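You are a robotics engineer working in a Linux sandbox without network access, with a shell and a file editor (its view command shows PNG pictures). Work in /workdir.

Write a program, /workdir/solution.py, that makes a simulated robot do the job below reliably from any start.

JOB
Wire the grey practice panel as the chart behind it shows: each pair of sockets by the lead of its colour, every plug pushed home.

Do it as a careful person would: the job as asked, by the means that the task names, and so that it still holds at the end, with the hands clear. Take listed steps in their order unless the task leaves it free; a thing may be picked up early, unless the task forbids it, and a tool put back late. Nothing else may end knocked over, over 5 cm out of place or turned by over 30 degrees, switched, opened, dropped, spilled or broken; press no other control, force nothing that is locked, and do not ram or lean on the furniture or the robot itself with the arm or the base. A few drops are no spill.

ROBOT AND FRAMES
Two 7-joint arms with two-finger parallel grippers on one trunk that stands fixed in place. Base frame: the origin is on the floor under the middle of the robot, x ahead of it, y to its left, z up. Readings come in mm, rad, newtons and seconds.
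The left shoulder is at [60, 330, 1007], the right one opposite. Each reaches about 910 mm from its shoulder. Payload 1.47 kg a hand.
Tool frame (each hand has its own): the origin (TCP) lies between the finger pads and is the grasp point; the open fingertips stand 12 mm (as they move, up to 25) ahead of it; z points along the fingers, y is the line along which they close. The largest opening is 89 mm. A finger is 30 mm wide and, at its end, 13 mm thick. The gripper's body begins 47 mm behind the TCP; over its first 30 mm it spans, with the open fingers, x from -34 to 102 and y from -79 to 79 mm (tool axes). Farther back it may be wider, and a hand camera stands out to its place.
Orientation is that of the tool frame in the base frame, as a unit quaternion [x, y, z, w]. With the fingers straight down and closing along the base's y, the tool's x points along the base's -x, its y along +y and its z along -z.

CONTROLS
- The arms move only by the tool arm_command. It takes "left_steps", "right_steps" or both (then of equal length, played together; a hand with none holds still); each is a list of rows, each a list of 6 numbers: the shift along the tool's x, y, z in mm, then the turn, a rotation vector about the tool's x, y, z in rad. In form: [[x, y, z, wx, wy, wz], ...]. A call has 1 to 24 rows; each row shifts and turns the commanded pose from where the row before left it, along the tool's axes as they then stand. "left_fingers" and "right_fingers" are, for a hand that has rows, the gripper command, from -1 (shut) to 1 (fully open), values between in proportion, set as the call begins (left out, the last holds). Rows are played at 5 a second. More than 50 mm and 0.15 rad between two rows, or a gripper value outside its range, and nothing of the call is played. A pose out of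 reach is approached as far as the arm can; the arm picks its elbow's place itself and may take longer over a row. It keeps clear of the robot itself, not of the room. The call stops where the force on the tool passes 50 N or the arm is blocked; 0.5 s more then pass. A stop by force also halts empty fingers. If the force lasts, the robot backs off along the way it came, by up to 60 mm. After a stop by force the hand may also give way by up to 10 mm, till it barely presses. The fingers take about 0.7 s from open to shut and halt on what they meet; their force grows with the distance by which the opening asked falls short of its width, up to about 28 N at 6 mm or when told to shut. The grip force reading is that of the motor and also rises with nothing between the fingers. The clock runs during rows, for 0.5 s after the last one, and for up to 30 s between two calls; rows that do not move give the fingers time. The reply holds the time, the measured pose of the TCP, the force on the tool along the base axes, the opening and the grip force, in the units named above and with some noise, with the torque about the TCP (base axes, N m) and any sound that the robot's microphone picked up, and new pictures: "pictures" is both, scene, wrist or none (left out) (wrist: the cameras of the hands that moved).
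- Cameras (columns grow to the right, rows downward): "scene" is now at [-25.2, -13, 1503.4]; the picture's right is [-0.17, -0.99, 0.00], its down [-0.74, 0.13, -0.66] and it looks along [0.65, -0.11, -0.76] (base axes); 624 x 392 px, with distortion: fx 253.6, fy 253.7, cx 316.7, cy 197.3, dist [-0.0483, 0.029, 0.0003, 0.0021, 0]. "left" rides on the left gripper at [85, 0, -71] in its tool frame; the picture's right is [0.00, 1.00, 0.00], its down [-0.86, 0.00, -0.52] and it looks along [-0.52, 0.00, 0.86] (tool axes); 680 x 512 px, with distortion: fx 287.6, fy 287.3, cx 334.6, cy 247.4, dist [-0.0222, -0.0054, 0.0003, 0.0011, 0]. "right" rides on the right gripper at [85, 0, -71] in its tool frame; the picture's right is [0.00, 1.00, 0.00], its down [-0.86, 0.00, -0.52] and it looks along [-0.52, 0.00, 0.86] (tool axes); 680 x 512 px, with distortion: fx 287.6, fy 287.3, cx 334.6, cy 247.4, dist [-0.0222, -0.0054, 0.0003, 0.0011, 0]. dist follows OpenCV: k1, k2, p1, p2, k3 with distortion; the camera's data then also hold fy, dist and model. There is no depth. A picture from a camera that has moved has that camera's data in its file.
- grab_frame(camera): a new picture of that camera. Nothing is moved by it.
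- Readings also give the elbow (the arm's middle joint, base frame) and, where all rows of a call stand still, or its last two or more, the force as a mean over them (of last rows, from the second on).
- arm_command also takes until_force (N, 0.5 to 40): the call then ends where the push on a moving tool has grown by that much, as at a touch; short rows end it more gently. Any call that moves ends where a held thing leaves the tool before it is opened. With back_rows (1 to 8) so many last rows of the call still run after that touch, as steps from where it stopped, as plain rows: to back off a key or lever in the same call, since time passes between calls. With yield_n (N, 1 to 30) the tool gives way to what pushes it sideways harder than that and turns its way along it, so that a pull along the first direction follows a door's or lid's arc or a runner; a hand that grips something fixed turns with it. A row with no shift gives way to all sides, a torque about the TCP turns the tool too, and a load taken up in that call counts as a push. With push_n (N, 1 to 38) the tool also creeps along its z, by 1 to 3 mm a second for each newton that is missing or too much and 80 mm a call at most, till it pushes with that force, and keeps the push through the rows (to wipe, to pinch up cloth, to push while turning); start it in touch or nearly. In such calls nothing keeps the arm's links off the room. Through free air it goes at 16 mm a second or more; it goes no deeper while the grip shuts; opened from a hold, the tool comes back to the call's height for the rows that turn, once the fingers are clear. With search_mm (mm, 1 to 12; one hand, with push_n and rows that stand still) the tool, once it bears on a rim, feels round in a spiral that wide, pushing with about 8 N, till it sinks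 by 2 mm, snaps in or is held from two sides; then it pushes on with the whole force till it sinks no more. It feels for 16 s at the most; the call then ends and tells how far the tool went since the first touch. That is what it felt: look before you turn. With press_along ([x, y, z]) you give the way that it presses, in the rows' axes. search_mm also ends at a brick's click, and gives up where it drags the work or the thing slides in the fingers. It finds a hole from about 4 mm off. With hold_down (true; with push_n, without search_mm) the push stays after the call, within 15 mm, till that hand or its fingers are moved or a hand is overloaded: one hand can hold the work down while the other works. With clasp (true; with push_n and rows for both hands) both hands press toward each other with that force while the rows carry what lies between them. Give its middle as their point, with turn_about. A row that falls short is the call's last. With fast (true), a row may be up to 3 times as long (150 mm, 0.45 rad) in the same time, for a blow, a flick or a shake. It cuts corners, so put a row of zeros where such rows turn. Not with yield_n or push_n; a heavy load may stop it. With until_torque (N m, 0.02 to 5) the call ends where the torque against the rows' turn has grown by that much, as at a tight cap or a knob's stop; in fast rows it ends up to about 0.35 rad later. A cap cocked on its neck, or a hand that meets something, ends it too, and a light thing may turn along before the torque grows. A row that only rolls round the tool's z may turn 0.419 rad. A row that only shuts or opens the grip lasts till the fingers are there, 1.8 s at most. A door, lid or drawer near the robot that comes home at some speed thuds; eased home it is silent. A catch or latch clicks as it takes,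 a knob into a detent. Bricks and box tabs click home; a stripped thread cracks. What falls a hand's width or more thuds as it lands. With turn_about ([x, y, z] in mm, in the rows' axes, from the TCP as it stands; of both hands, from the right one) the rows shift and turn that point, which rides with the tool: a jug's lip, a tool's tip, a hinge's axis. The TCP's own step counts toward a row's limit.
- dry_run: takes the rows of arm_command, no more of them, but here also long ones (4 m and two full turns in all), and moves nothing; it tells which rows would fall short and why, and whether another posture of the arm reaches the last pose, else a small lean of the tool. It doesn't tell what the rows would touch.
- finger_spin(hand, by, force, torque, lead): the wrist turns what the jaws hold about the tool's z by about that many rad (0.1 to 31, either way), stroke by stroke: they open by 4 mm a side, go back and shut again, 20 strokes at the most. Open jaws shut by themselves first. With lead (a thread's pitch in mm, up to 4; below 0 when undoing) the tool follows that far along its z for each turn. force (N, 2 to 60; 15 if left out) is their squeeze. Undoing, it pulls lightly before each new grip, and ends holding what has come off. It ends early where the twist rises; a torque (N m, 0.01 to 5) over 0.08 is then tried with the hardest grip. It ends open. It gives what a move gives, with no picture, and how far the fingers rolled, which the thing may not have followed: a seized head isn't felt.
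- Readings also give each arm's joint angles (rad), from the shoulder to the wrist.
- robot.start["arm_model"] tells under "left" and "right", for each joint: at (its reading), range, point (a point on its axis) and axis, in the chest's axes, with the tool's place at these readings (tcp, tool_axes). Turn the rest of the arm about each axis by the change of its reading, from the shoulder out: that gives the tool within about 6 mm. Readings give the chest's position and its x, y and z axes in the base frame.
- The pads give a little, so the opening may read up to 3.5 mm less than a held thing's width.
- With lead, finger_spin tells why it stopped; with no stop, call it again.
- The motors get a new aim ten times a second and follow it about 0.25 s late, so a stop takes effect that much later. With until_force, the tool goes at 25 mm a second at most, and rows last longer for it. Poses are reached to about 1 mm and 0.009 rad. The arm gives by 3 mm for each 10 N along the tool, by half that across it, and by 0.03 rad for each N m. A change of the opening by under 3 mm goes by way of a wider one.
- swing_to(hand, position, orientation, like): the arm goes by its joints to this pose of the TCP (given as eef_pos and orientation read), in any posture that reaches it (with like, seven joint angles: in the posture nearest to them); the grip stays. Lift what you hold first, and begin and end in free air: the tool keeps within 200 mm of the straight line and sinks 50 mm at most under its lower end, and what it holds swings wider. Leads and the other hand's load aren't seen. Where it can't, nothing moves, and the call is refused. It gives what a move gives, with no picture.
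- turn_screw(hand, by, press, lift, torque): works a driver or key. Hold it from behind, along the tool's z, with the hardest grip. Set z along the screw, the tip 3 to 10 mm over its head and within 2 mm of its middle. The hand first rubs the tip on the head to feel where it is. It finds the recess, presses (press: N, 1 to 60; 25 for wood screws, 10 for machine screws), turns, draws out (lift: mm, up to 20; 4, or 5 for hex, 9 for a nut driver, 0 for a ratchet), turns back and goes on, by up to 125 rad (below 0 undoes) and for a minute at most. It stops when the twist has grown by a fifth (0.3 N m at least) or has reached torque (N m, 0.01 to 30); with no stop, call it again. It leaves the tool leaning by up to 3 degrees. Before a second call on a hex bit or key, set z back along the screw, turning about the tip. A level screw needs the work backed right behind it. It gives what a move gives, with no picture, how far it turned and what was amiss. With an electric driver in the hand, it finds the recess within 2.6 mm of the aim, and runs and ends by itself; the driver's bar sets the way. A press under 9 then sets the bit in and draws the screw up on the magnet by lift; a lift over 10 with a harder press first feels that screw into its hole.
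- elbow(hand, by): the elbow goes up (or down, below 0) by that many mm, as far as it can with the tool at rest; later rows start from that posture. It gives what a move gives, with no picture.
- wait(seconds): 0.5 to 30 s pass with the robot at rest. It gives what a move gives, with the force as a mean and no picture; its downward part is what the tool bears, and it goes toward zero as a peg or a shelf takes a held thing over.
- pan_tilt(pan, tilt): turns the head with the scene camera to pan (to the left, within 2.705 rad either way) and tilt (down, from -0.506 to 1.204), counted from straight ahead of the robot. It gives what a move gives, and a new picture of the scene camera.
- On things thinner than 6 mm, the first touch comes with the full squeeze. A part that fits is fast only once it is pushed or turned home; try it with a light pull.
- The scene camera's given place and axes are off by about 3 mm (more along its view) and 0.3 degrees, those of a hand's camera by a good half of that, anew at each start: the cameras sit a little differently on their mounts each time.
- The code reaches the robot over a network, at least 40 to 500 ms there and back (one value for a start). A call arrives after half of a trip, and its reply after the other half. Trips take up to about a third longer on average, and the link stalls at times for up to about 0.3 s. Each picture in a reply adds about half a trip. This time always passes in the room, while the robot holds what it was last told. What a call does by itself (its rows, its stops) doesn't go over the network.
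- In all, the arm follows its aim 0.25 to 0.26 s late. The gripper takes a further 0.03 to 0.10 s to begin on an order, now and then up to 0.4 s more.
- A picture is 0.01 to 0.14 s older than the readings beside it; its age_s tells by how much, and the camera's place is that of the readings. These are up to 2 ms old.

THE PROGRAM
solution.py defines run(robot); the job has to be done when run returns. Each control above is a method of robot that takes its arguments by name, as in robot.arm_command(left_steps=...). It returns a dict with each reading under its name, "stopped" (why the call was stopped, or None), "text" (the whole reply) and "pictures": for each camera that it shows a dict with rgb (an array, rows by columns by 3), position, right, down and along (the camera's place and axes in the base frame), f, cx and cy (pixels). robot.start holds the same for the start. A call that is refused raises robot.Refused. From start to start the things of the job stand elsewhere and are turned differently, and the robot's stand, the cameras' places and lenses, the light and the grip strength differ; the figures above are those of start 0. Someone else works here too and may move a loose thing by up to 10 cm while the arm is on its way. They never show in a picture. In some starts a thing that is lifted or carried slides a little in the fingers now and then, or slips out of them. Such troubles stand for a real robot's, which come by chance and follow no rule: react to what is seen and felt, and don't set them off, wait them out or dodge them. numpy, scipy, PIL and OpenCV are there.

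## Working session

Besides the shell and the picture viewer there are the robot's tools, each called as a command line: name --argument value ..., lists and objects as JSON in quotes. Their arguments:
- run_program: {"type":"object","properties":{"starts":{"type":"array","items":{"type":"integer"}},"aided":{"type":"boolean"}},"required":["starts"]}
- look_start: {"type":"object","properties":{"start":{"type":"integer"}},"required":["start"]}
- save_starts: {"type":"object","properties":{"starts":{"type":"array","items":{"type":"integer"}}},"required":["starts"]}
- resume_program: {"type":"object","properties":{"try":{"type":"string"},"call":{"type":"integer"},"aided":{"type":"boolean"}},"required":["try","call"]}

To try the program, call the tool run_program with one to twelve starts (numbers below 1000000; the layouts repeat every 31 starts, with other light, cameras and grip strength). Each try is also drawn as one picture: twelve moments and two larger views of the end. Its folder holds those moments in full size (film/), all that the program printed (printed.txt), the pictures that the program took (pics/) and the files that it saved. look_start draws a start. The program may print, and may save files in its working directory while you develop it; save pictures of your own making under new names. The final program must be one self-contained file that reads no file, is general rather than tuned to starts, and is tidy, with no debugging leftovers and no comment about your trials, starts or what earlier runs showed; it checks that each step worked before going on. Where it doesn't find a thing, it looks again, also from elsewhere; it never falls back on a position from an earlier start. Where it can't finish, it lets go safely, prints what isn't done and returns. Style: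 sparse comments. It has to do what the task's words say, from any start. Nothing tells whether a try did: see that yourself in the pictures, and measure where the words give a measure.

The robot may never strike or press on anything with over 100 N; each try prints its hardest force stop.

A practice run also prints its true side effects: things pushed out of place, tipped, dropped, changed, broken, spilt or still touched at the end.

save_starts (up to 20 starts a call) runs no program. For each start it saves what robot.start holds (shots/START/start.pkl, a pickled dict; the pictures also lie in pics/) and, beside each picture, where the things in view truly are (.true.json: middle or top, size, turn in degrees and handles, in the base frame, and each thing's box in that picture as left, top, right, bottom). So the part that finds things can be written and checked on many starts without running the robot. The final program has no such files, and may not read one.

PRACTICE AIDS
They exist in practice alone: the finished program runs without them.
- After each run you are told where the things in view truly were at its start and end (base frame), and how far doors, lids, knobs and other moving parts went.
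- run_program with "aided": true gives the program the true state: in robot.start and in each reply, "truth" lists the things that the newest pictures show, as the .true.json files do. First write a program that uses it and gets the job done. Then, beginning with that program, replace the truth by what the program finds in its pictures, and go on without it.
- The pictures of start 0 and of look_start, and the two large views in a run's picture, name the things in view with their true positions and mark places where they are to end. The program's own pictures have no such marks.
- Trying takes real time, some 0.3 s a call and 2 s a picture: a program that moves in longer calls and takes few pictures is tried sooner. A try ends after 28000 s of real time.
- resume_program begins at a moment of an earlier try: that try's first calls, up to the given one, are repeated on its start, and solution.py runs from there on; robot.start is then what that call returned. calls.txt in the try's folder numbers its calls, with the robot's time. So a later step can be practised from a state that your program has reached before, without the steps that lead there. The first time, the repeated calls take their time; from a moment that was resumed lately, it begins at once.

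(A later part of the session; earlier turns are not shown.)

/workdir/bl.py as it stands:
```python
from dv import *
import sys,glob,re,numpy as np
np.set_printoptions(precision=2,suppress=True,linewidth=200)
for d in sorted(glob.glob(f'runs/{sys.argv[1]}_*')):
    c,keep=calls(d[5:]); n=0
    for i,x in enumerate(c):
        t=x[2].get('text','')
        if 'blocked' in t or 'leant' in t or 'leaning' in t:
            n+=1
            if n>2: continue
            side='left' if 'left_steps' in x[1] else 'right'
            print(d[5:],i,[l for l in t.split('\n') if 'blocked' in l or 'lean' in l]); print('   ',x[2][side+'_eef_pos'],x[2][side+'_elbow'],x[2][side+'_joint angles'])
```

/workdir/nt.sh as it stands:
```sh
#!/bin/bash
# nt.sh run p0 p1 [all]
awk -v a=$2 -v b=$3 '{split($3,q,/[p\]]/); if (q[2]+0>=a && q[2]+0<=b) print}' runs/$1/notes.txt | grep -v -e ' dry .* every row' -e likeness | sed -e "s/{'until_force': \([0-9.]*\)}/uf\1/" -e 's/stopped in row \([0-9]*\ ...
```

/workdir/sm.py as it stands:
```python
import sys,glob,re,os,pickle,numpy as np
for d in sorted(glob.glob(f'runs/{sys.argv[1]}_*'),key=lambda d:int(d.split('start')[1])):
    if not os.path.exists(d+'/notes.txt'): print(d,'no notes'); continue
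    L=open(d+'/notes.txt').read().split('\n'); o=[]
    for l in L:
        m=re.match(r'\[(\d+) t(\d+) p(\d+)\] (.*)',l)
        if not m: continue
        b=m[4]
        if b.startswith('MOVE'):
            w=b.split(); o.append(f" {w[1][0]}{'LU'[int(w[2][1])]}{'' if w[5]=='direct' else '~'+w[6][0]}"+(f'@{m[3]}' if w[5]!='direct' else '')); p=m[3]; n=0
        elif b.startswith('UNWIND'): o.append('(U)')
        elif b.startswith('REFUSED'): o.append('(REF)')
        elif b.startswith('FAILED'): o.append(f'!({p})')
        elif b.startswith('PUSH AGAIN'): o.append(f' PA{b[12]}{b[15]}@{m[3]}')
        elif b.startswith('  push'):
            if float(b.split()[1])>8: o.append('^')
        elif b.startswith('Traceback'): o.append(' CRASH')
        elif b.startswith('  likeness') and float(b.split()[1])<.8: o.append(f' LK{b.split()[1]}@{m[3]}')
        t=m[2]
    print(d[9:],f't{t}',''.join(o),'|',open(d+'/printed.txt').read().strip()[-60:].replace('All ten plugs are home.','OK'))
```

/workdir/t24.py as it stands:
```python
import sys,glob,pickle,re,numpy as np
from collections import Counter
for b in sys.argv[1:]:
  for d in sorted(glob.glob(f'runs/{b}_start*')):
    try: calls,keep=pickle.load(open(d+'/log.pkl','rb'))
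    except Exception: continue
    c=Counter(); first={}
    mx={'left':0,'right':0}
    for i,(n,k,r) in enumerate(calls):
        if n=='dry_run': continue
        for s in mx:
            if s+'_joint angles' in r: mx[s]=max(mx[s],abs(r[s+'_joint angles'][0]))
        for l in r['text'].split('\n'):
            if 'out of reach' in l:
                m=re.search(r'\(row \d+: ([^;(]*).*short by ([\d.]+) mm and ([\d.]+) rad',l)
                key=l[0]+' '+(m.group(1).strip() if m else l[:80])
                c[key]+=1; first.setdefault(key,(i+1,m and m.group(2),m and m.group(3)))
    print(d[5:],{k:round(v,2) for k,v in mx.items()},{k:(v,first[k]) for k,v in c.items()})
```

run_program --starts '[47,60,61,34,58,59,32,51,62,55,63,64]' --aided true

```text
start 47: the program ran to its end; ended at 844 s after 350 calls; force stops 0; side effects: none; picture: runs/023_start47/film.png
truly, at the start (base frame, mm): blue lead middle [384.0, 240.0, 743.0]; blue plug middle [477.0, 277.0, 746.0], turned -78.0 degrees; blue plug middle [484.0, 242.0, 746.0], turned -78.0 degrees; red lead middle [389.0, 162.0, 743.0]; red plug middle [488.0, 178.0, 746.0], turned -91.0 degrees; red plug middle [487.0, 143.0, 746.0], turned -91.0 degrees; yellow lead middle [392.0, 59.0, 743.0]; yellow plug middle [487.0, 91.0, 746.0], turned -82.0 degrees; yellow plug middle [492.0, 56.0, 746.0], turned -82.0 degrees; orange lead middle [367.0, -2.0, 743.0]; orange plug middle [466.0, 11.0, 746.0], turned -92.0 degrees; orange plug middle [465.0, -24.0, 746.0], turned -92.0 degrees; green lead middle [433.0, -178.0, 743.0]; green plug middle [505.0, -109.0, 746.0], turned -56.0 degrees; green plug middle [525.0, -138.0, 746.0], turned -56.0 degrees; brass spacer middle [378.0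, 415.0, 749.0], turned -90.0 degrees
truly, at the end (base frame, mm): blue lead middle [510.0, 38.0, 797.0]; blue plug middle [547.0, -34.0, 770.0], turned -94.0 degrees; blue plug middle [617.0, 27.0, 836.0], turned 86.0 degrees; red lead middle [526.0, 146.0, 780.0]; red plug middle [621.0, 93.0, 836.0], turned 86.0 degrees; red plug middle [566.0, 230.0, 770.0], turned -94.0 degrees; yellow lead middle [526.0, 53.0, 781.0]; yellow plug middle [612.0, -38.0, 836.0], turned 86.0 degrees; yellow plug middle [561.0, 164.0, 770.0], turned -94.0 degrees; orange lead middle [527.0, 145.0, 782.0]; orange plug middle [631.0, 225.0, 836.0], turned -94.0 degrees; orange plug middle [552.0, 32.0, 770.0], turned -94.0 degrees; green lead middle [514.0, 150.0, 781.0]; green plug middle [556.0, 98.0, 770.0], turned -94.0 degrees; green plug middle [626.0, 159.0, 836.0], turned -94.0 degrees; brass spacer middle [378.0, 415.0, 749.0], turned -90.0 degrees
All ten plugs are home.

start 60: the program ran to its end; ended at 1165 s after 511 calls; force stops 0; side effects: none; picture: runs/023_start60/film.png
truly, at the start (base frame, mm): blue lead middle [444.0, 114.0, 743.0]; blue plug middle [541.0, 138.0, 746.0], turned -87.0 degrees; blue plug middle [543.0, 103.0, 746.0], turned -87.0 degrees; red lead middle [410.0, 12.0, 743.0]; red plug middle [512.0, 39.0, 746.0], turned -77.0 degrees; red plug middle [503.0, 15.0, 746.0], turned -74.0 degrees; yellow lead middle [426.0, -77.0, 747.0]; yellow plug middle [521.0, -47.0, 746.0], turned 111.0 degrees; yellow plug middle [521.0, -84.0, 747.0], turned 83.0 degrees; orange lead middle [456.0, -145.0, 743.0]; orange plug middle [554.0, -125.0, 746.0], turned -89.0 degrees; orange plug middle [555.0, -160.0, 746.0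], turned -89.0 degrees; green lead middle [496.0, -281.0, 743.0]; green plug middle [594.0, -266.0, 746.0], turned -92.0 degrees; green plug middle [593.0, -301.0, 746.0], turned -92.0 degrees; track bed middle [478.0, -505.0, 779.0], turned -90.0 degrees
truly, at the end (base frame, mm): blue lead middle [595.0, -134.0, 817.0]; blue plug middle [608.0, -148.0, 770.0], turned -89.0 degrees; blue plug middle [672.0, -81.0, 836.0], turned 90.0 degrees; red lead middle [577.0, 18.0, 784.0]; red plug middle [671.0, -15.0, 836.0], turned 91.0 degrees; red plug middle [604.0, 116.0, 770.0], turned -89.0 degrees; yellow lead middle [586.0, -56.0, 787.0]; yellow plug middle [673.0, -147.0, 836.0], turned -92.0 degrees; yellow plug middle [605.0, 50.0, 770.0], turned 91.0 degrees; orange lead middle [569.0, 29.0, 786.0]; orange plug middle [669.0, 117.0, 836.0], turned -89.0 degrees; orange plug middle [607.0, -82.0, 770.0], turned -89.0 degrees; green lead middle [559.0, 40.0, 812.0]; green plug middle [606.0, -16.0, 770.0], turned -90.0 degrees; green plug middle [670.0, 51.0, 836.0], turned 91.0 degrees; brass spacer middle [428.0, 320.0, 749.0], turned -90.0 degrees
All ten plugs are home.

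start 61: the program ran to its end; ended at 1229 s after 525 calls; force stops 0; side effects: none; picture: runs/023_start61/film.png
truly, at the start (base frame, mm): blue lead middle [458.0, 204.0, 743.0]; blue plug middle [556.0, 186.0, 746.0], turned -111.0 degrees; blue plug middle [544.0, 153.0, 746.0], turned -111.0 degrees; red lead middle [436.0, 70.0, 743.0]; red plug middle [535.0, 80.0, 746.0], turned -94.0 degrees; red plug middle [533.0, 45.0, 746.0], turned -94.0 degrees; yellow lead middle [444.0, -48.0, 743.0]; yellow plug middle [535.0, -7.0, 746.0], turned -76.0 degrees; yellow plug middle [544.0, -41.0, 746.0], turned -76.0 degrees; orange lead middle [444.0, -107.0, 743.0]; orange plug middle [540.0, -80.0, 746.0], turned -84.0 degrees; orange plug middle [544.0, -115.0, 746.0], turned -84.0 degrees; green lead middle [429.0, -164.0, 743.0]; green plug middle [528.0, -178.0, 746.0], turned -109.0 degrees; green plug middle [517.0, -211.0, 746.0], turned -109.0 degrees; brass spacer middle [428.0, 315.0, 749.0], turned -90.0 degrees
truly, at the end (base frame, mm): blue lead middle [580.0, -120.0, 814.0]; blue plug middle [675.0, -75.0, 836.0], turned -86.0 degrees; blue plug middle [614.0, -145.0, 770.0], turned -86.0 degrees; red lead middle [584.0, 25.0, 790.0]; red plug middle [670.0, -9.0, 836.0], turned 94.0 degrees; red plug middle [597.0, 118.0, 770.0], turned -86.0 degrees; yellow lead middle [604.0, -55.0, 800.0]; yellow plug middle [679.0, -141.0, 836.0], turned -87.0 degrees; yellow plug middle [601.0, 53.0, 770.0], turned -86.0 degrees; orange lead middle [601.0, 11.0, 820.0]; orange plug middle [610.0, -79.0, 770.0], turned -86.0 degrees; orange plug middle [661.0, 123.0, 836.0], turned 94.0 degrees; green lead middle [564.0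, 42.0, 783.0]; green plug middle [666.0, 57.0, 836.0], turned 94.0 degrees; green plug middle [605.0, -13.0, 770.0], turned 94.0 degrees; brass spacer middle [428.0, 370.0, 749.0], turned -90.0 degrees
All ten plugs are home.

start 34: the program ran to its end; ended at 1073 s after 394 calls; force stops 0; side effects: none; picture: runs/023_start34/film.png
truly, at the start (base frame, mm): blue lead middle [439.0, 113.0, 743.0]; blue plug middle [533.0, 80.0, 746.0], turned -120.0 degrees; blue plug middle [516.0, 49.0, 746.0], turned -120.0 degrees; red lead middle [388.0, -37.0, 743.0]; red plug middle [489.0, -32.0, 746.0], turned -97.0 degrees; red plug middle [484.0, -66.0, 746.0], turned -97.0 degrees; yellow lead middle [374.0, -152.0, 744.0]; yellow plug middle [470.0, -110.0, 746.0], turned -77.0 degrees; yellow plug middle [468.0, -145.0, 746.0], turned -70.0 degrees; orange lead middle [379.0, -201.0, 744.0]; orange plug middle [473.0, -190.0, 746.0], turned -94.0 degrees; orange plug middle [482.0, -215.0, 746.0], turned -90.0 degrees; green lead middle [349.0, -308.0, 743.0]; green plug middle [440.0, -266.0, 746.0], turned -75.0 degrees; green plug middle [449.0, -300.0, 746.0], turned -75.0 degrees; brass spacer middle [378.0, 215.0, 749.0], turned -90.0 degrees
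truly, at the end (base frame, mm): blue lead middle [534.0, -258.0, 794.0]; blue plug middle [644.0, -228.0, 836.0], turned -90.0 degrees; blue plug middle [578.0, -294.0, 770.0], turned -90.0 degrees; red lead middle [538.0, -109.0, 776.0]; red plug middle [580.0, -30.0, 770.0], turned -90.0 degrees; red plug middle [644.0, -162.0, 836.0], turned -91.0 degrees; yellow lead middle [547.0, -206.0, 784.0]; yellow plug middle [580.0, -96.0, 770.0], turned -90.0 degrees; yellow plug middle [643.0, -294.0, 836.0], turned -91.0 degrees; orange lead middle [544.0, -116.0, 786.0]; orange plug middle [645.0, -30.0, 836.0], turned -90.0 degrees; orange plug middle [579.0, -227.0, 770.0], turned -91.0 degrees; green lead middle [543.0, -133.0, 799.0]; green plug middle [645.0, -96.0, 836.0], turned -91.0 degrees; green plug middle [579.0, -162.0, 770.0], turned -91.0 degrees; camera foot middle [418.0, 385.0, 773.0], turned -90.0 degrees
All ten plugs are home.

start 58: the program ran to its end; ended at 1034 s after 396 calls; force stops 0; side effects: none; picture: runs/023_start58/film.png
truly, at the start (base frame, mm): blue lead middle [437.0, 79.0, 743.0]; blue plug middle [524.0, 126.0, 746.0], turned -71.0 degrees; blue plug middle [535.0, 93.0, 746.0], turned -71.0 degrees; red lead middle [401.0, -76.0, 743.0]; red plug middle [486.0, -22.0, 746.0], turned -67.0 degrees; red plug middle [499.0, -55.0, 746.0], turned -67.0 degrees; yellow lead middle [397.0, -136.0, 743.0]; yellow plug middle [491.0, -101.0, 746.0], turned -79.0 degrees; yellow plug middle [497.0, -135.0, 746.0], turned -79.0 degrees; orange lead middle [356.0, -191.0, 743.0]; orange plug middle [455.0, -182.0, 746.0], turned -95.0 degrees; orange plug middle [452.0, -217.0, 746.0], turned -95.0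 degrees; green lead middle [479.0, -361.0, 743.0]; green plug middle [578.0, -342.0, 746.0], turned -89.0 degrees; green plug middle [578.0, -377.0, 746.0], turned -89.0 degrees; brass spacer middle [378.0, 215.0, 749.0], turned -90.0 degrees
truly, at the end (base frame, mm): blue lead middle [511.0, -217.0, 794.0]; blue plug middle [620.0, -197.0, 836.0], turned -95.0 degrees; blue plug middle [550.0, -258.0, 770.0], turned -94.0 degrees; red lead middle [531.0, -93.0, 785.0]; red plug middle [570.0, 5.0, 770.0], turned -94.0 degrees; red plug middle [625.0, -131.0, 836.0], turned -94.0 degrees; yellow lead middle [523.0, -166.0, 785.0]; yellow plug middle [615.0, -263.0, 836.0], turned 85.0 degrees; yellow plug middle [565.0, -61.0, 770.0], turned -94.0 degrees; orange lead middle [529.0, -78.0, 784.0]; orange plug middle [635.0, 0.0, 836.0], turned -94.0 degrees; orange plug middle [555.0, -192.0, 770.0], turned -95.0 degrees; green lead middle [515.0, -64.0, 784.0]; green plug middle [630.0, -66.0, 836.0], turned -94.0 degrees; green plug middle [560.0, -126.0, 770.0], turned -94.0 degrees; camera foot middle [418.0, 385.0, 773.0], turned -90.0 degrees
All ten plugs are home.

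start 59: the program ran to its end; ended at 991 s after 397 calls; force stops 0; side effects: none; picture: runs/023_start59/film.png
truly, at the start (base frame, mm): blue lead middle [463.0, 111.0, 743.0]; blue plug middle [562.0, 97.0, 746.0], turned -108.0 degrees; blue plug middle [551.0, 64.0, 746.0], turned -108.0 degrees; red lead middle [444.0, -65.0, 743.0]; red plug middle [538.0, -32.0, 746.0], turned -80.0 degrees; red plug middle [544.0, -66.0, 746.0], turned -82.0 degrees; yellow lead middle [459.0, -114.0, 743.0]; yellow plug middle [560.0, -108.0, 746.0], turned -96.0 degrees; yellow plug middle [554.0, -142.0, 746.0], turned -97.0 degrees; orange lead middle [458.0, -205.0, 743.0]; orange plug middle [558.0, -197.0, 746.0], turned -96.0 degrees; orange plug middle [554.0, -231.0, 746.0], turned -96.0 degrees; green lead middle [514.0, -330.0, 743.0]; green plug middle [601.0, -281.0, 746.0], turned -71.0 degrees; green plug middle [612.0, -314.0, 746.0], turned -71.0 degrees
truly, at the end (base frame, mm): blue lead middle [562.0, -146.0, 799.0]; blue plug middle [604.0, -195.0, 770.0], turned -91.0 degrees; blue plug middle [671.0, -131.0, 836.0], turned 88.0 degrees; red lead middle [574.0, -18.0, 779.0]; red plug middle [673.0, -65.0, 836.0], turned 88.0 degrees; red plug middle [612.0, 69.0, 770.0], turned -92.0 degrees; yellow lead middle [574.0, -106.0, 783.0]; yellow plug middle [610.0, 3.0, 770.0], turned -91.0 degrees; yellow plug middle [669.0, -197.0, 836.0], turned -92.0 degrees; orange lead middle [575.0, -16.0, 784.0]; orange plug middle [677.0, 67.0, 836.0], turned -92.0 degrees; orange plug middle [606.0, -129.0, 770.0], turned -92.0 degrees; green lead middle [560.0, -1.0, 785.0]; green plug middle [675.0, 1.0, 836.0], turned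 -92.0 degrees; green plug middle [608.0, -63.0, 770.0], turned -92.0 degrees; camera foot middle [468.0, 385.0, 773.0], turned -90.0 degrees
All ten plugs are home.

start 32: the program ran to its end; ended at 974 s after 438 calls; force stops 0; side effects: none; picture: runs/023_start32/film.png
truly, at the start (base frame, mm): blue lead middle [389.0, 194.0, 743.0]; blue plug middle [482.0, 159.0, 746.0], turned -121.0 degrees; blue plug middle [464.0, 129.0, 746.0], turned -121.0 degrees; red lead middle [389.0, 66.0, 743.0]; red plug middle [489.0, 73.0, 746.0], turned -96.0 degrees; red plug middle [486.0, 39.0, 746.0], turned -96.0 degrees; yellow lead middle [365.0, -5.0, 743.0]; yellow plug middle [465.0, -8.0, 746.0], turned -102.0 degrees; yellow plug middle [458.0, -42.0, 746.0], turned -102.0 degrees; orange lead middle [412.0, -122.0, 743.0]; orange plug middle [508.0, -95.0, 746.0], turned -85.0 degrees; orange plug middle [511.0, -130.0, 746.0], turned -85.0 degrees; green lead middle [490.0, -284.0, 743.0]; green plug middle [582.0, -247.0, 746.0], turned -78.0 degrees; green plug middle [589.0, -281.0, 746.0], turned -78.0 degrees; brass spacer middle [378.0, 315.0, 749.0], turned -90.0 degrees
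truly, at the end (base frame, mm): blue lead middle [510.0, -67.0, 796.0]; blue plug middle [546.0, -139.0, 770.0], turned -94.0 degrees; blue plug middle [616.0, -78.0, 836.0], turned 86.0 degrees; red lead middle [518.0, 45.0, 775.0]; red plug middle [565.0, 124.0, 770.0], turned -94.0 degrees; red plug middle [620.0, -12.0, 836.0], turned -94.0 degrees; yellow lead middle [518.0, -48.0, 786.0]; yellow plug middle [560.0, 58.0, 770.0], turned -94.0 degrees; yellow plug middle [611.0, -144.0, 836.0], turned -94.0 degrees; orange lead middle [521.0, 40.0, 788.0]; orange plug middle [630.0, 120.0, 836.0], turned -94.0 degrees; orange plug middle [551.0, -73.0, 770.0], turned -94.0 degrees; green lead middle [509.0, 52.0, 812.0]; green plug middle [556.0, -7.0, 770.0], turned -94.0 degrees; green plug middle [625.0, 54.0, 836.0], turned 86.0 degrees; brass spacer middle [378.0, 370.0, 749.0], turned -90.0 degrees
All ten plugs are home.

start 51: the program ran to its end; ended at 1052 s after 436 calls; force stops 0; side effects: none; picture: runs/023_start51/film.png
truly, at the start (base frame, mm): blue lead middle [514.0, 133.0, 743.0]; blue plug middle [603.0, 179.0, 746.0], turned -73.0 degrees; blue plug middle [613.0, 145.0, 746.0], turned -73.0 degrees; red lead middle [425.0, 16.0, 743.0]; red plug middle [525.0, 25.0, 746.0], turned -95.0 degrees; red plug middle [522.0, -10.0, 746.0], turned -95.0 degrees; yellow lead middle [455.0, -74.0, 743.0]; yellow plug middle [553.0, -50.0, 746.0], turned -86.0 degrees; yellow plug middle [555.0, -85.0, 746.0], turned -86.0 degrees; orange lead middle [440.0, -167.0, 743.0]; orange plug middle [537.0, -142.0, 746.0], turned -85.0 degrees; orange plug middle [540.0, -177.0, 746.0], turned -85.0 degrees; green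 lead middle [422.0, -273.0, 743.0]; green plug middle [512.0, -230.0, 746.0], turned -75.0 degrees; green plug middle [522.0, -264.0, 746.0], turned -75.0 degrees; brass spacer middle [428.0, 265.0, 749.0], turned -90.0 degrees
truly, at the end (base frame, mm): blue lead middle [560.0, -165.0, 795.0]; blue plug middle [669.0, -140.0, 836.0], turned -93.0 degrees; blue plug middle [600.0, -202.0, 770.0], turned -93.0 degrees; red lead middle [574.0, -22.0, 790.0]; red plug middle [673.0, -74.0, 836.0], turned 87.0 degrees; red plug middle [616.0, 61.0, 770.0], turned -93.0 degrees; yellow lead middle [572.0, -113.0, 786.0]; yellow plug middle [665.0, -206.0, 836.0], turned 86.0 degrees; yellow plug middle [612.0, -4.0, 770.0], turned -93.0 degrees; orange lead middle [575.0, -21.0, 787.0]; orange plug middle [681.0, 57.0, 836.0], turned -93.0 degrees; orange plug middle [604.0, -136.0, 770.0], turned -94.0 degrees; green lead middle [561.0, -8.0, 786.0]; green plug middle [677.0, -8.0, 836.0], turned -94.0 degrees; green plug middle [608.0, -70.0, 770.0], turned -93.0 degrees; brass spacer middle [428.0, 320.0, 749.0], turned -90.0 degrees
All ten plugs are home.

start 62: the program ran to its end; ended at 1005 s after 409 calls; force stops 0; side effects: none; picture: runs/023_start62/film.png
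truly, at the start (base frame, mm): blue lead middle [466.0, 16.0, 744.0]; blue plug middle [545.0, 75.0, 746.0], turned -64.0 degrees; blue plug middle [562.0, 45.0, 747.0], turned -62.0 degrees; red lead middle [470.0, -10.0, 744.0]; red plug middle [567.0, -32.0, 746.0], turned -112.0 degrees; red plug middle [555.0, -64.0, 746.0], turned -112.0 degrees; yellow lead middle [459.0, -153.0, 743.0]; yellow plug middle [551.0, -116.0, 746.0], turned -78.0 degrees; yellow plug middle [558.0, -150.0, 746.0], turned -78.0 degrees; orange lead middle [462.0, -224.0, 743.0]; orange plug middle [556.0, -190.0, 746.0], turned -80.0 degrees; orange plug middle [562.0, -224.0, 746.0], turned -80.0 degrees; green lead middle [455.0, -329.0, 743.0]; green plug middle [552.0, -305.0, 746.0], turned -87.0 degrees; green plug middle [554.0, -340.0, 746.0], turned -87.0 degrees; brass spacer middle [428.0, 215.0, 749.0], turned -90.0 degrees
truly, at the end (base frame, mm): blue lead middle [613.0, -228.0, 803.0]; blue plug middle [627.0, -285.0, 770.0], turned -90.0 degrees; blue plug middle [692.0, -218.0, 836.0], turned 90.0 degrees; red lead middle [592.0, -119.0, 788.0]; red plug middle [691.0, -152.0, 836.0], turned 90.0 degrees; red plug middle [626.0, -21.0, 770.0], turned -90.0 degrees; yellow lead middle [599.0, -196.0, 781.0]; yellow plug middle [626.0, -87.0, 770.0], turned -89.0 degrees; yellow plug middle [692.0, -284.0, 836.0], turned -90.0 degrees; orange lead middle [590.0, -108.0, 787.0]; orange plug middle [691.0, -21.0, 836.0], turned -90.0 degrees; orange plug middle [627.0, -218.0, 770.0], turned -90.0 degrees; green lead middle [573.0, -106.0, 810.0]; green plug middle [626.0, -153.0, 770.0], turned -90.0 degrees; green plug middle [691.0, -87.0, 836.0], turned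 -90.0 degrees; camera foot middle [468.0, 385.0, 773.0], turned -90.0 degrees
All ten plugs are home.

start 55: the program ran to its end; ended at 873 s after 341 calls; force stops 0; side effects: none; picture: runs/023_start55/film.png
truly, at the start (base frame, mm): blue lead middle [420.0, 338.0, 743.0]; blue plug middle [516.0, 309.0, 746.0], turned -117.0 degrees; blue plug middle [500.0, 278.0, 746.0], turned -117.0 degrees; red lead middle [411.0, 205.0, 743.0]; red plug middle [510.0, 187.0, 746.0], turned -110.0 degrees; red plug middle [497.0, 155.0, 746.0], turned -110.0 degrees; yellow lead middle [412.0, 89.0, 743.0]; yellow plug middle [512.0, 100.0, 746.0], turned -94.0 degrees; yellow plug middle [509.0, 65.0, 746.0], turned -94.0 degrees; orange lead middle [402.0, 16.0, 743.0]; orange plug middle [501.0, 27.0, 746.0], turned -94.0 degrees; orange plug middle [499.0, -8.0, 746.0], turned -94.0 degrees; green lead middle [524.0, -181.0, 743.0]; green plug middle [616.0, -140.0, 746.0], turned -76.0 degrees; green plug middle [624.0, -174.0, 746.0], turned -76.0 degrees; brass spacer middle [378.0, 415.0, 749.0], turned -90.0 degrees
truly, at the end (base frame, mm): blue lead middle [522.0, 38.0, 800.0]; blue plug middle [564.0, -31.0, 770.0], turned -93.0 degrees; blue plug middle [632.0, 32.0, 836.0], turned 88.0 degrees; red lead middle [532.0, 154.0, 776.0]; red plug middle [576.0, 232.0, 770.0], turned -92.0 degrees; red plug middle [635.0, 98.0, 836.0], turned -93.0 degrees; yellow lead middle [539.0, 57.0, 781.0]; yellow plug middle [629.0, -34.0, 836.0], turned 87.0 degrees; yellow plug middle [573.0, 166.0, 770.0], turned -92.0 degrees; orange lead middle [537.0, 147.0, 784.0]; orange plug middle [641.0, 229.0, 836.0], turned -92.0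 degrees; orange plug middle [567.0, 35.0, 770.0], turned -93.0 degrees; green lead middle [546.0, 107.0, 817.0]; green plug middle [638.0, 164.0, 836.0], turned 87.0 degrees; green plug middle [570.0, 101.0, 770.0], turned -93.0 degrees; brass spacer middle [378.0, 415.0, 749.0], turned -90.0 degrees
All ten plugs are home.

start 63: the program ran to its end; ended at 908 s after 382 calls; force stops 0; side effects: none; picture: runs/023_start63/film.png
truly, at the start (base frame, mm): blue lead middle [389.0, 194.0, 743.0]; blue plug middle [482.0, 159.0, 746.0], turned -121.0 degrees; blue plug middle [464.0, 129.0, 746.0], turned -121.0 degrees; red lead middle [389.0, 66.0, 743.0]; red plug middle [489.0, 73.0, 746.0], turned -96.0 degrees; red plug middle [486.0, 39.0, 746.0], turned -96.0 degrees; yellow lead middle [365.0, -5.0, 743.0]; yellow plug middle [465.0, -8.0, 746.0], turned -102.0 degrees; yellow plug middle [458.0, -42.0, 746.0], turned -102.0 degrees; orange lead middle [412.0, -122.0, 743.0]; orange plug middle [508.0, -95.0, 746.0], turned -85.0 degrees; orange plug middle [511.0, -130.0, 746.0], turned -85.0 degrees; green lead middle [490.0, -284.0, 743.0]; green plug middle [582.0, -247.0, 746.0], turned -78.0 degrees; green plug middle [589.0, -281.0, 746.0], turned -78.0 degrees; brass spacer middle [378.0, 315.0, 749.0], turned -90.0 degrees
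truly, at the end (base frame, mm): blue lead middle [509.0, -68.0, 794.0]; blue plug middle [546.0, -139.0, 770.0], turned -94.0 degrees; blue plug middle [616.0, -78.0, 836.0], turned 86.0 degrees; red lead middle [522.0, 39.0, 776.0]; red plug middle [620.0, -12.0, 836.0], turned 86.0 degrees; red plug middle [565.0, 124.0, 770.0], turned -94.0 degrees; yellow lead middle [524.0, -52.0, 781.0]; yellow plug middle [611.0, -144.0, 836.0], turned 86.0 degrees; yellow plug middle [560.0, 58.0, 770.0], turned -94.0 degrees; orange lead middle [524.0, 40.0, 784.0]; orange plug middle [630.0, 120.0, 836.0], turned -94.0 degrees; orange plug middle [551.0, -73.0, 770.0], turned -94.0 degrees; green lead middle [509.0, 54.0, 786.0]; green plug middle [625.0, 54.0, 836.0], turned -94.0 degrees; green plug middle [556.0, -7.0, 770.0], turned -94.0 degrees; brass spacer middle [378.0, 370.0, 749.0], turned -90.0 degrees
All ten plugs are home.

start 64: the program ran to its end; ended at 790 s after 324 calls; force stops 0; side effects: none; picture: runs/023_start64/film.png
truly, at the start (base frame, mm): blue lead middle [381.0, 198.0, 744.0]; blue plug middle [479.0, 214.0, 746.0], turned -91.0 degrees; blue plug middle [480.0, 179.0, 746.0], turned -88.0 degrees; red lead middle [459.0, 222.0, 743.0]; red plug middle [561.0, 232.0, 746.0], turned -92.0 degrees; red plug middle [555.0, 196.0, 746.0], turned -94.0 degrees; yellow lead middle [398.0, 49.0, 743.0]; yellow plug middle [498.0, 54.0, 746.0], turned -97.0 degrees; yellow plug middle [493.0, 20.0, 746.0], turned -97.0 degrees; orange lead middle [394.0, -84.0, 743.0]; orange plug middle [483.0, -38.0, 746.0], turned -73.0 degrees; orange plug middle [493.0, -71.0, 746.0], turned -73.0 degrees; green lead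 middle [404.0, -179.0, 743.0]; green plug middle [495.0, -137.0, 746.0], turned -76.0 degrees; green plug middle [504.0, -171.0, 746.0], turned -76.0 degrees; practice panel middle [637.0, -11.0, 807.0], turned -89.0 degrees
truly, at the end (base frame, mm): blue lead middle [513.0, -86.0, 782.0]; blue plug middle [626.0, -77.0, 836.0], turned -89.0 degrees; blue plug middle [563.0, -145.0, 770.0], turned -89.0 degrees; red lead middle [508.0, 31.0, 795.0]; red plug middle [624.0, -11.0, 835.0], turned 92.0 degrees; red plug middle [557.0, 119.0, 770.0], turned -89.0 degrees; yellow lead middle [524.0, -56.0, 788.0]; yellow plug middle [558.0, 53.0, 770.0], turned -88.0 degrees; yellow plug middle [628.0, -143.0, 836.0], turned -89.0 degrees; orange lead middle [530.0, 32.0, 782.0]; orange plug middle [561.0, -79.0, 770.0], turned -89.0 degrees; orange plug middle [621.0, 121.0, 836.0], turned 91.0 degrees; green lead middle [508.0, 46.0, 807.0]; green plug middle [560.0, -13.0, 770.0], turned -89.0 degrees; green plug middle [623.0, 55.0, 836.0], turned 91.0 degrees; track bed middle [428.0, -405.0, 779.0], turned -90.0 degrees
All ten plugs are home.
```

```bash
cd /workdir; python3 sm.py 023; python3 bl.py 023; python3 t24.py 023 | cut -c1-200; grep -h -A1 UNWIND runs/023_*/notes.txt | cut -c1-200
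```

```text
start32 t974  rL rU yL yU^ oL oU bL(U) bU(U) gL~p@54 gL^ PA14@64 gU PA04@72 | OK
start34 t1073  yL yU~p@18 yU rL rU rU oL oU gL gU bL bU | OK
start47 t844  rL rU yL yU oL oU bL bU gL(U) gU | OK
start51 t1052  yL^^ yU rL rU oL oU gL~p@46(U) gL gU bL~p@60 bL bU | OK
start55 t873  yL yU rL(U) rU oL oU bL bU gL gU | OK
start58 t1034  yL yU rL rU oL^ oU PA14@44 bL bU gL!(57) PA14@61 gL gU | OK
start59 t991  rL rU yL yU bL bU~p@38 bU(U) oL oU gL(U) gU^^^ PA04@70 | OK
start60 t1165  rL!(13) rL rU yL yU oL!(37) bL bU~p@50 bU(U) oL PA14@65 oU gL~p@73 gL gU | OK
start61 t1229  yL yU~p@18 yU!(22) PA14@28 PA14@31 rL rU oL oU gL!(54) gL gU bL~p@72 bL bU PA03@89 | OK
start62 t1005  yL yU rL rU oL oU~p@40 oU gL gU bL~p@59 bL bU | OK
start63 t908  rL rU yL yU oL oU bL(U) bU(U) gL~p@53 gL gU^ | OK
start64 t790  oL oU yL yU gL gU bL bU rL rU | OK
023_start32 {'left': 2.06, 'right': 2.78} {}
023_start34 {'left': 0.85, 'right': 2.24} {'l the arm is stretched': (3, (29, '13.0', '0.035'))}
023_start47 {'left': 2.51, 'right': 2.33} {}
023_start51 {'left': 0.74, 'right': 2.15} {'l the arm is stretched': (5, (33, '6.0', '0.0'))}
023_start55 {'left': 2.52, 'right': 1.16} {'r the arm is stretched': (2, (88, '14.0', '0.035'))}
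023_start58 {'left': 0.83, 'right': 2.65} {'l the arm is stretched': (1, (395, '8.0', '0.0'))}
023_start59 {'left': 0.74, 'right': 2.24} {'l the arm is stretched': (6, (64, '15.0', '0.0'))}
023_start60 {'left': 0.69, 'right': 2.42} {'l the arm is stretched': (2, (414, '15.0', '0.035'))}
023_start61 {'left': 0.75, 'right': 1.25} {'l the arm is stretched': (3, (284, '21.0', '0.052'))}
023_start62 {'left': 0.72, 'right': 2.92} {}
023_start63 {'left': 2.06, 'right': 2.77} {}
023_start64 {'left': 0.78, 'right': 0.94} {}
[235 t520 p44] UNWIND left [474.7 161.7 990.8] [1.869, -0.449, -1.3, 2.044, -0.45, 1.26, -2.923]
[236 t525 p44]   swung left [475.  161.6 990.5] [-1.239, 0.506, 1.836, 2.044, -0.508, 1.281, -2.878] None .47, 0.002, 1.386, -2.283]|right_elbow: [-91.2, -302.6, 1262.7]|chest position: [0.1, 0.0, 100
--
[278 t629 p49] UNWIND right [383.9  50.4 992.9] [2.777, -0.915, -1.396, 1.799, -0.895, 1.564, -3.06]
[279 t634 p49]   swung right [384.3  50.1 993. ] [-0.365, 0.911, 1.742, 1.798, -0.894, 1.564, -3.063] None 8, -0.894, 1.564, -3.063]|right_elbow: [288.5, -361.5, 1193.5]|chest position: [0.1, -0.1, 10
--
[281 t672 p53] UNWIND right [ 496.3 -113.4  992. ] [2.323, -0.927, -1.358, 1.852, -0.895, 1.562, -2.613]
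[282 t677 p53]   swung right [ 496.8 -113.2  992.1] [-0.813, 0.901, 1.766, 1.843, -0.876, 1.555, -2.627] None 76, 1.555, -2.627]|right_elbow: [250.3, -455.6, 1195.9]|chest position: [0.1, -0.2, 1006.9
--
[248 t586 p46] UNWIND right [ 512.5 -264.8  992.5] [1.66, -0.394, -1.349, 2.016, -0.41, 1.243, -2.925]
[249 t590 p46]   swung right [ 512.2 -264.8  992.7] [-1.452, 0.445, 1.785, 2.011, -0.457, 1.265, -2.882] None , -0.457, 1.265, -2.882]|right_elbow: [123.8, -436.5, 1278.3]|chest position: [-0.1, 0.1, 
--
[94 t221 p23] UNWIND left [502.7 189.6 990.7] [2.063, -0.867, -1.323, 1.944, -0.829, 1.506, -2.557]
[95 t226 p23]   swung left [502.7 189.8 990.9] [-1.079, 0.85, 1.813, 1.943, -0.82, 1.501, -2.564] None 003, 1.388, -2.271]|right_elbow: [-93.3, -300.9, 1264.1]|chest position: [0.1, 0.3, 1007.0]|chest
--
[211 t531 p42] UNWIND right [ 469.1 -128.4  990.4] [2.094, -0.661, -1.337, 2.004, -0.661, 1.363, -2.986]
[212 t536 p42]   swung right [ 469.6 -128.2  990.6] [-1.033, 0.675, 1.801, 1.995, -0.67, 1.377, -2.978] None 5, -0.67, 1.377, -2.978]|right_elbow: [191.3, -455.7, 1241.2]|chest position: [-0.1, 0.0, 1
--
[302 t760 p57] UNWIND right [ 603.  -316.9  991.1] [2.161, -1.18, -1.318, 1.588, -1.166, 1.799, -2.74]
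[303 t766 p57]   swung right [ 602.5 -316.8  990.9] [-0.974, 1.218, 1.855, 1.588, -1.199, 1.831, -2.724] None , -1.199, 1.831, -2.724]|right_elbow: [254.7, -527.4, 1122.6]|chest position: [-0.1, 0.0, 
--
[294 t687 p54] UNWIND right [ 468.6 -118.1  989.4] [2.208, -0.836, -1.319, 1.967, -0.808, 1.482, -3.06]
[295 t692 p54]   swung right [ 468.3 -118.2  989.3] [-0.934, 0.834, 1.822, 1.967, -0.806, 1.48, -3.063] None 06, 1.48, -3.063]|right_elbow: [224.4, -466.0, 1213.9]|chest position: [-0.1, -0.0, 1006.9]
--
[223 t522 p43] UNWIND left [474.2 163.3 989.3] [1.866, -0.461, -1.295, 2.053, -0.464, 1.258, -2.918]
[224 t526 p43]   swung left [474.  163.6 989.4] [-1.244, 0.522, 1.845, 2.051, -0.525, 1.285, -2.869] None 4, 0.009, 1.391, -2.288]|right_elbow: [-88.0, -296.4, 1263.2]|chest position: [-0.1, 0.2, 1006
--
[261 t628 p48] UNWIND right [384.   49.5 990.7] [2.763, -0.871, -1.426, 1.806, -0.855, 1.527, -3.063]
[262 t632 p48]   swung right [384.1  49.4 990.5] [-0.38, 0.862, 1.714, 1.812, -0.855, 1.522, -3.065] None , -0.855, 1.522, -3.065]|right_elbow: [278.9, -365.9, 1201.5]|chest position: [-0.1, 0.1, 1006
```

```bash
cd /workdir && ./nt.sh 023_start61 18 35 | cut -c1-220; echo; ./nt.sh 023_start61 84 95 | cut -c1-220
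```

```text
[63 p18] SURVEY [683.8 -8.9 740. ] 4.02 seated 01:-0.0/-0.4/0.62
[63 p18] loose r(-76,98,5.7 h-4 t0 0.89) r(-81,64,6.2 h-3 t0 0.69) o(-82,-61,6.6 h5 t0 0.94) o(-81,-95,6.8 h5 t0 0.94) y(-186,198,6.2 h84 t0 0.85) g(-101,-158,5.6 h-21 t-2 0.78) g(-114,-191,5.0 h-21 t-2 0.73) b(-48,203,5
[63 p18] order yrogb [('r', 98, {'y': 0.6}), ('r', 64, {'y': 0.6})]
[65 p18] swung left [ 329.7 380.3 1029.1] [-0.185, -0.714, -0.002, 2.47, 0.002, 1.388, -2.279] None 002, 1.389, -2.279]|right_elbow: [-91.6, -300.9, 1263.7]|chest position: [-0.0, 0.1, 1007.0]|chest axes: [[1.0, 0.0002, 
[66 p18] dry right right hand would fall short: row 4, 5, 6, 7, 8 (row 4: joint 1 at its end (1 is at the shoulder); short by 43.0 mm and 0.192 rad; another posture of t
[67 p18] MOVE yellow (1, 4) left shift plug 1.38 [-188.2 190.1 6.5] yaw 85 []
[70 p19] closer [0. 0.2 0. ] turn -0.18 pitch 0.00 cost 0.11 0.11 entry [-4. -0. 4.] exit [-4. -0. 5.] z 766.00 0.87
[75 p19] width 12.60
[75 p19] spot [-154.1 -23.1 0. ] 3.97
[80 p19] mv l [466.8 -47.3 766. ] 4 err [ 0.6 -3.5 2.3] -0.3 F [0. 0.6 0.7] w 12.60 uf4.0 STOP r3
[89 p22] SURVEY [683.3 -8.1 740. ] 3.95 seated 01:0.1/-0.6/0.57
[89 p22] loose r(-75,98,5.1 h-3 t0 0.91) r(-80,63,4.6 h-2 t-4 0.79) o(-81,-62,5.6 h5 t0 0.92) o(-80,-97,5.6 h5 t0 0.90) y(-146,-31,6.8 h-49 t-3 0.77) g(-114,-191,5.4 h-19 t0 0.80) g(-100,-159,5.2 h-20 t-2 0.79) b(-63,170
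[89 p22] order yrogb []
[91 p22] swung left [ 329.7 379.9 1029.8] [-0.183, -0.717, 0.003, 2.471, -0.002, 1.386, -2.274] None 2.468, 0.0, 1.389, -2.279]|right_elbow: [-91.6, -300.9, 1263.7]|chest position: [-0.0, 0.1, 1007.0]|chest axes: [[1.0, 
[92 p22] MOVE yellow (1, 4) right direct plug 0.31 [-151.4 -25.2 6.5] yaw -49 []
[95 p23] closer [ 0.1 -0. 0. ] turn -0.49 pitch 0.00 cost 0.15 0.15 entry [0. 0. 0.] exit [0. 0. 1.] z 768.80 0.76
[101 p23] width 12.40
[101 p23] side [0. 0. 0.] reach 22.50
[108 p24] hold [ 1.1 -0.3 -1.2] rims 118 [ 0.4 -0.2 0. ]
[110 p24] mv r [ 682.1 -140.4 860.7] 4 err [-16.9 -1.4 -0.8] 0.1 F [-0.4 2.5 -1.4] w 12.40 13.00 STOP r14
[110 p24] push 4.99 [18. -0.3 -0.8]
[112 p25] hold [ 0.6 -0.3 1.3] rims 123 [ 0.3 -0.2 0. ]
[114 p25] FAILED
[123 p28] SURVEY [683.7 -7.7 740. ] 3.76 seated 01:-0.1/-0.4/0.50 14:4.8/6.4/0.66
[123 p28] loose r(-76,97,5.9 h-3 t0 0.88) r(-81,62,6.3 h-3 t0 0.88) o(-81,-63,6.0 h6 t0 0.94) o(-80,-98,5.9 h6 t0 0.91) g(-113,-192,5.5 h-19 t0 0.80) g(-100,-160,5.4 h-19 t0 0.79) b(-64,169,7.0 h-19 t0 0.90) b(-49,201,6.
[123 p28] PUSH AGAIN (1, 4) 0.00 [0. 0. 0.]
[129 p28] width 12.70
[130 p28] mv r [ 682.9 -140.5 855.5] 4 err [-17.2 -0.4 0.2] -0.2 F [ 3. -0.9 0. ] w 12.70 13.00 STOP r5
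[130 p28] push 5.19 [1.6 0.7 0.2]
[139 p31] SURVEY [683.7 -8.2 740. ] 3.80 seated 01:-0.0/-0.4/0.56 14:4.3/3.8/0.66
[139 p31] loose r(-80,63,6.1 h-3 t0 0.89) r(-76,97,6.2 h-3 t0 0.86) o(-80,-97,5.8 h5 t0 0.92) o(-81,-62,6.1 h5 t0 0.92) g(-114,-191,5.5 h-19 t0 0.78) g(-100,-159,5.5 h-19 t-1 0.78) b(-63,170,7.0 h-19 t0 0.88) b(-49,202,6
[139 p31] PUSH AGAIN (1, 4) 0.00 [0. 0. 0.]
[145 p31] width 12.60
[146 p31] mv r [ 683. -140.7 854.4] 4 err [-11.5 -0.7 0.2] 0.1 F [-2.5 0.5 0.8] w 12.60 18.00 STOP r8
[146 p31] push -0.49 [5.4 0. 0.2]
[155 p34] SURVEY [683.9 -8.2 740. ] 3.76 seated 01:0.1/-0.1/0.54 14:0.0/-0.9/0.61
[155 p34] loose r(-81,63,6.2 h-3 t0 0.87) r(-76,97,6.2 h-4 t0 0.87) o(-81,-62,5.8 h5 t0 0.91) o(-80,-97,5.7 h5 t0 0.90) g(-100,-159,5.4 h-19 t0 0.78) g(-113,-192,5.2 h-19 t0 0.78) b(-49,202,6.5 h-18 t0 0.91) b(-63,170,6.
[155 p34] order rogb []
[157 p34] swung right [ 329.9 -380.2 1030.2] [-0.206, -0.714, 0.017, 2.466, 0.01, 1.389, -2.286] None .466, 0.01, 1.389, -2.286]|right_elbow: [-87.5, -297.0, 1262.3]|chest position: [-0.1, 0.1, 1007.0]|chest axes: [[1.0,
[158 p34] MOVE red (0, 0) left direct plug 0.09 [-89.6 64.4 6.5] yaw -4 [(-172, 74), (-127, -62), (-137, 107)]
[161 p35] closer [-0.1 -0.1 0. ] turn -0.18 pitch 0.00 cost 0.00 0.00 entry [0. 0. 0.] exit [-15. -0. 1.] z 766.00 0.89
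[165 p35] width 12.70
[165 p35] side [0. 0. 0.] reach 18.80

[490 p86] SURVEY [683.9 -8. 740. ] 3.85 seated 00:0.1/-0.5/0.77 12:-0.3/-1.3/0.60 03:nan/-0.3/0.55 10:-0.1/-0.2/0.58 01:0.0/0.1/0.60 14:0.1/-0.8/0.62 02:nan/-0.6/0.53 11:-0.0/-1.4/0.66 04:0.0/-0.8/0.54 13:-0.2/-0.9/0.72
[490 p86] loose 
[496 p89] SURVEY [684. -7.7 740. ] 3.76 seated 00:0.2/-0.2/0.77 12:-0.4/-0.6/0.68 03:0.9/-0.4/0.47 10:0.0/-0.1/0.58 01:-0.0/0.3/0.62 14:-0.0/-0.8/0.61 02:nan/-0.3/0.62 11:0.1/-0.9/0.76 04:-0.1/-0.6/0.60 13:-0.5/-1.0/0.68
[496 p89] loose 
[496 p89] PUSH AGAIN (0, 3) 0.28 [-24. -6. 15.1]
[501 p89] width 12.60
[502 p89] mv r [614.1 -79.1 789.2] 4 err [-13.3 -0.8 0. ] -0.1 F [-1. 0.6 2.2] w 12.60 13.00 STOP r4
[502 p89] push 1.31 [0.2 0.1 0. ]
[511 p92] SURVEY [683.8 -8. 740. ] 3.82 seated 00:0.2/-1.1/0.77 12:-0.3/-1.5/0.60 03:0.2/-0.6/0.60 10:-0.1/-0.8/0.48 01:-0.0/-0.2/0.60 14:0.0/-0.9/0.55 02:nan/-1.6/0.54 11:-0.2/-1.8/0.69 04:0.1/-1.5/0.60 13:-0.2/-2.0/0.6
[511 p92] loose 
[517 p95] SURVEY [683.7 -7.9 740. ] 3.79 seated 00:0.3/-0.4/0.75 12:-0.2/-0.3/0.58 03:-0.1/-0.8/0.58 10:-0.0/-1.0/0.49 01:0.2/0.3/0.68 14:0.1/-1.0/0.60 02:nan/-1.0/0.58 11:-0.0/-1.6/0.67 04:0.0/-1.5/0.61 13:-0.1/-1.6/0.6
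[517 p95] loose 
```

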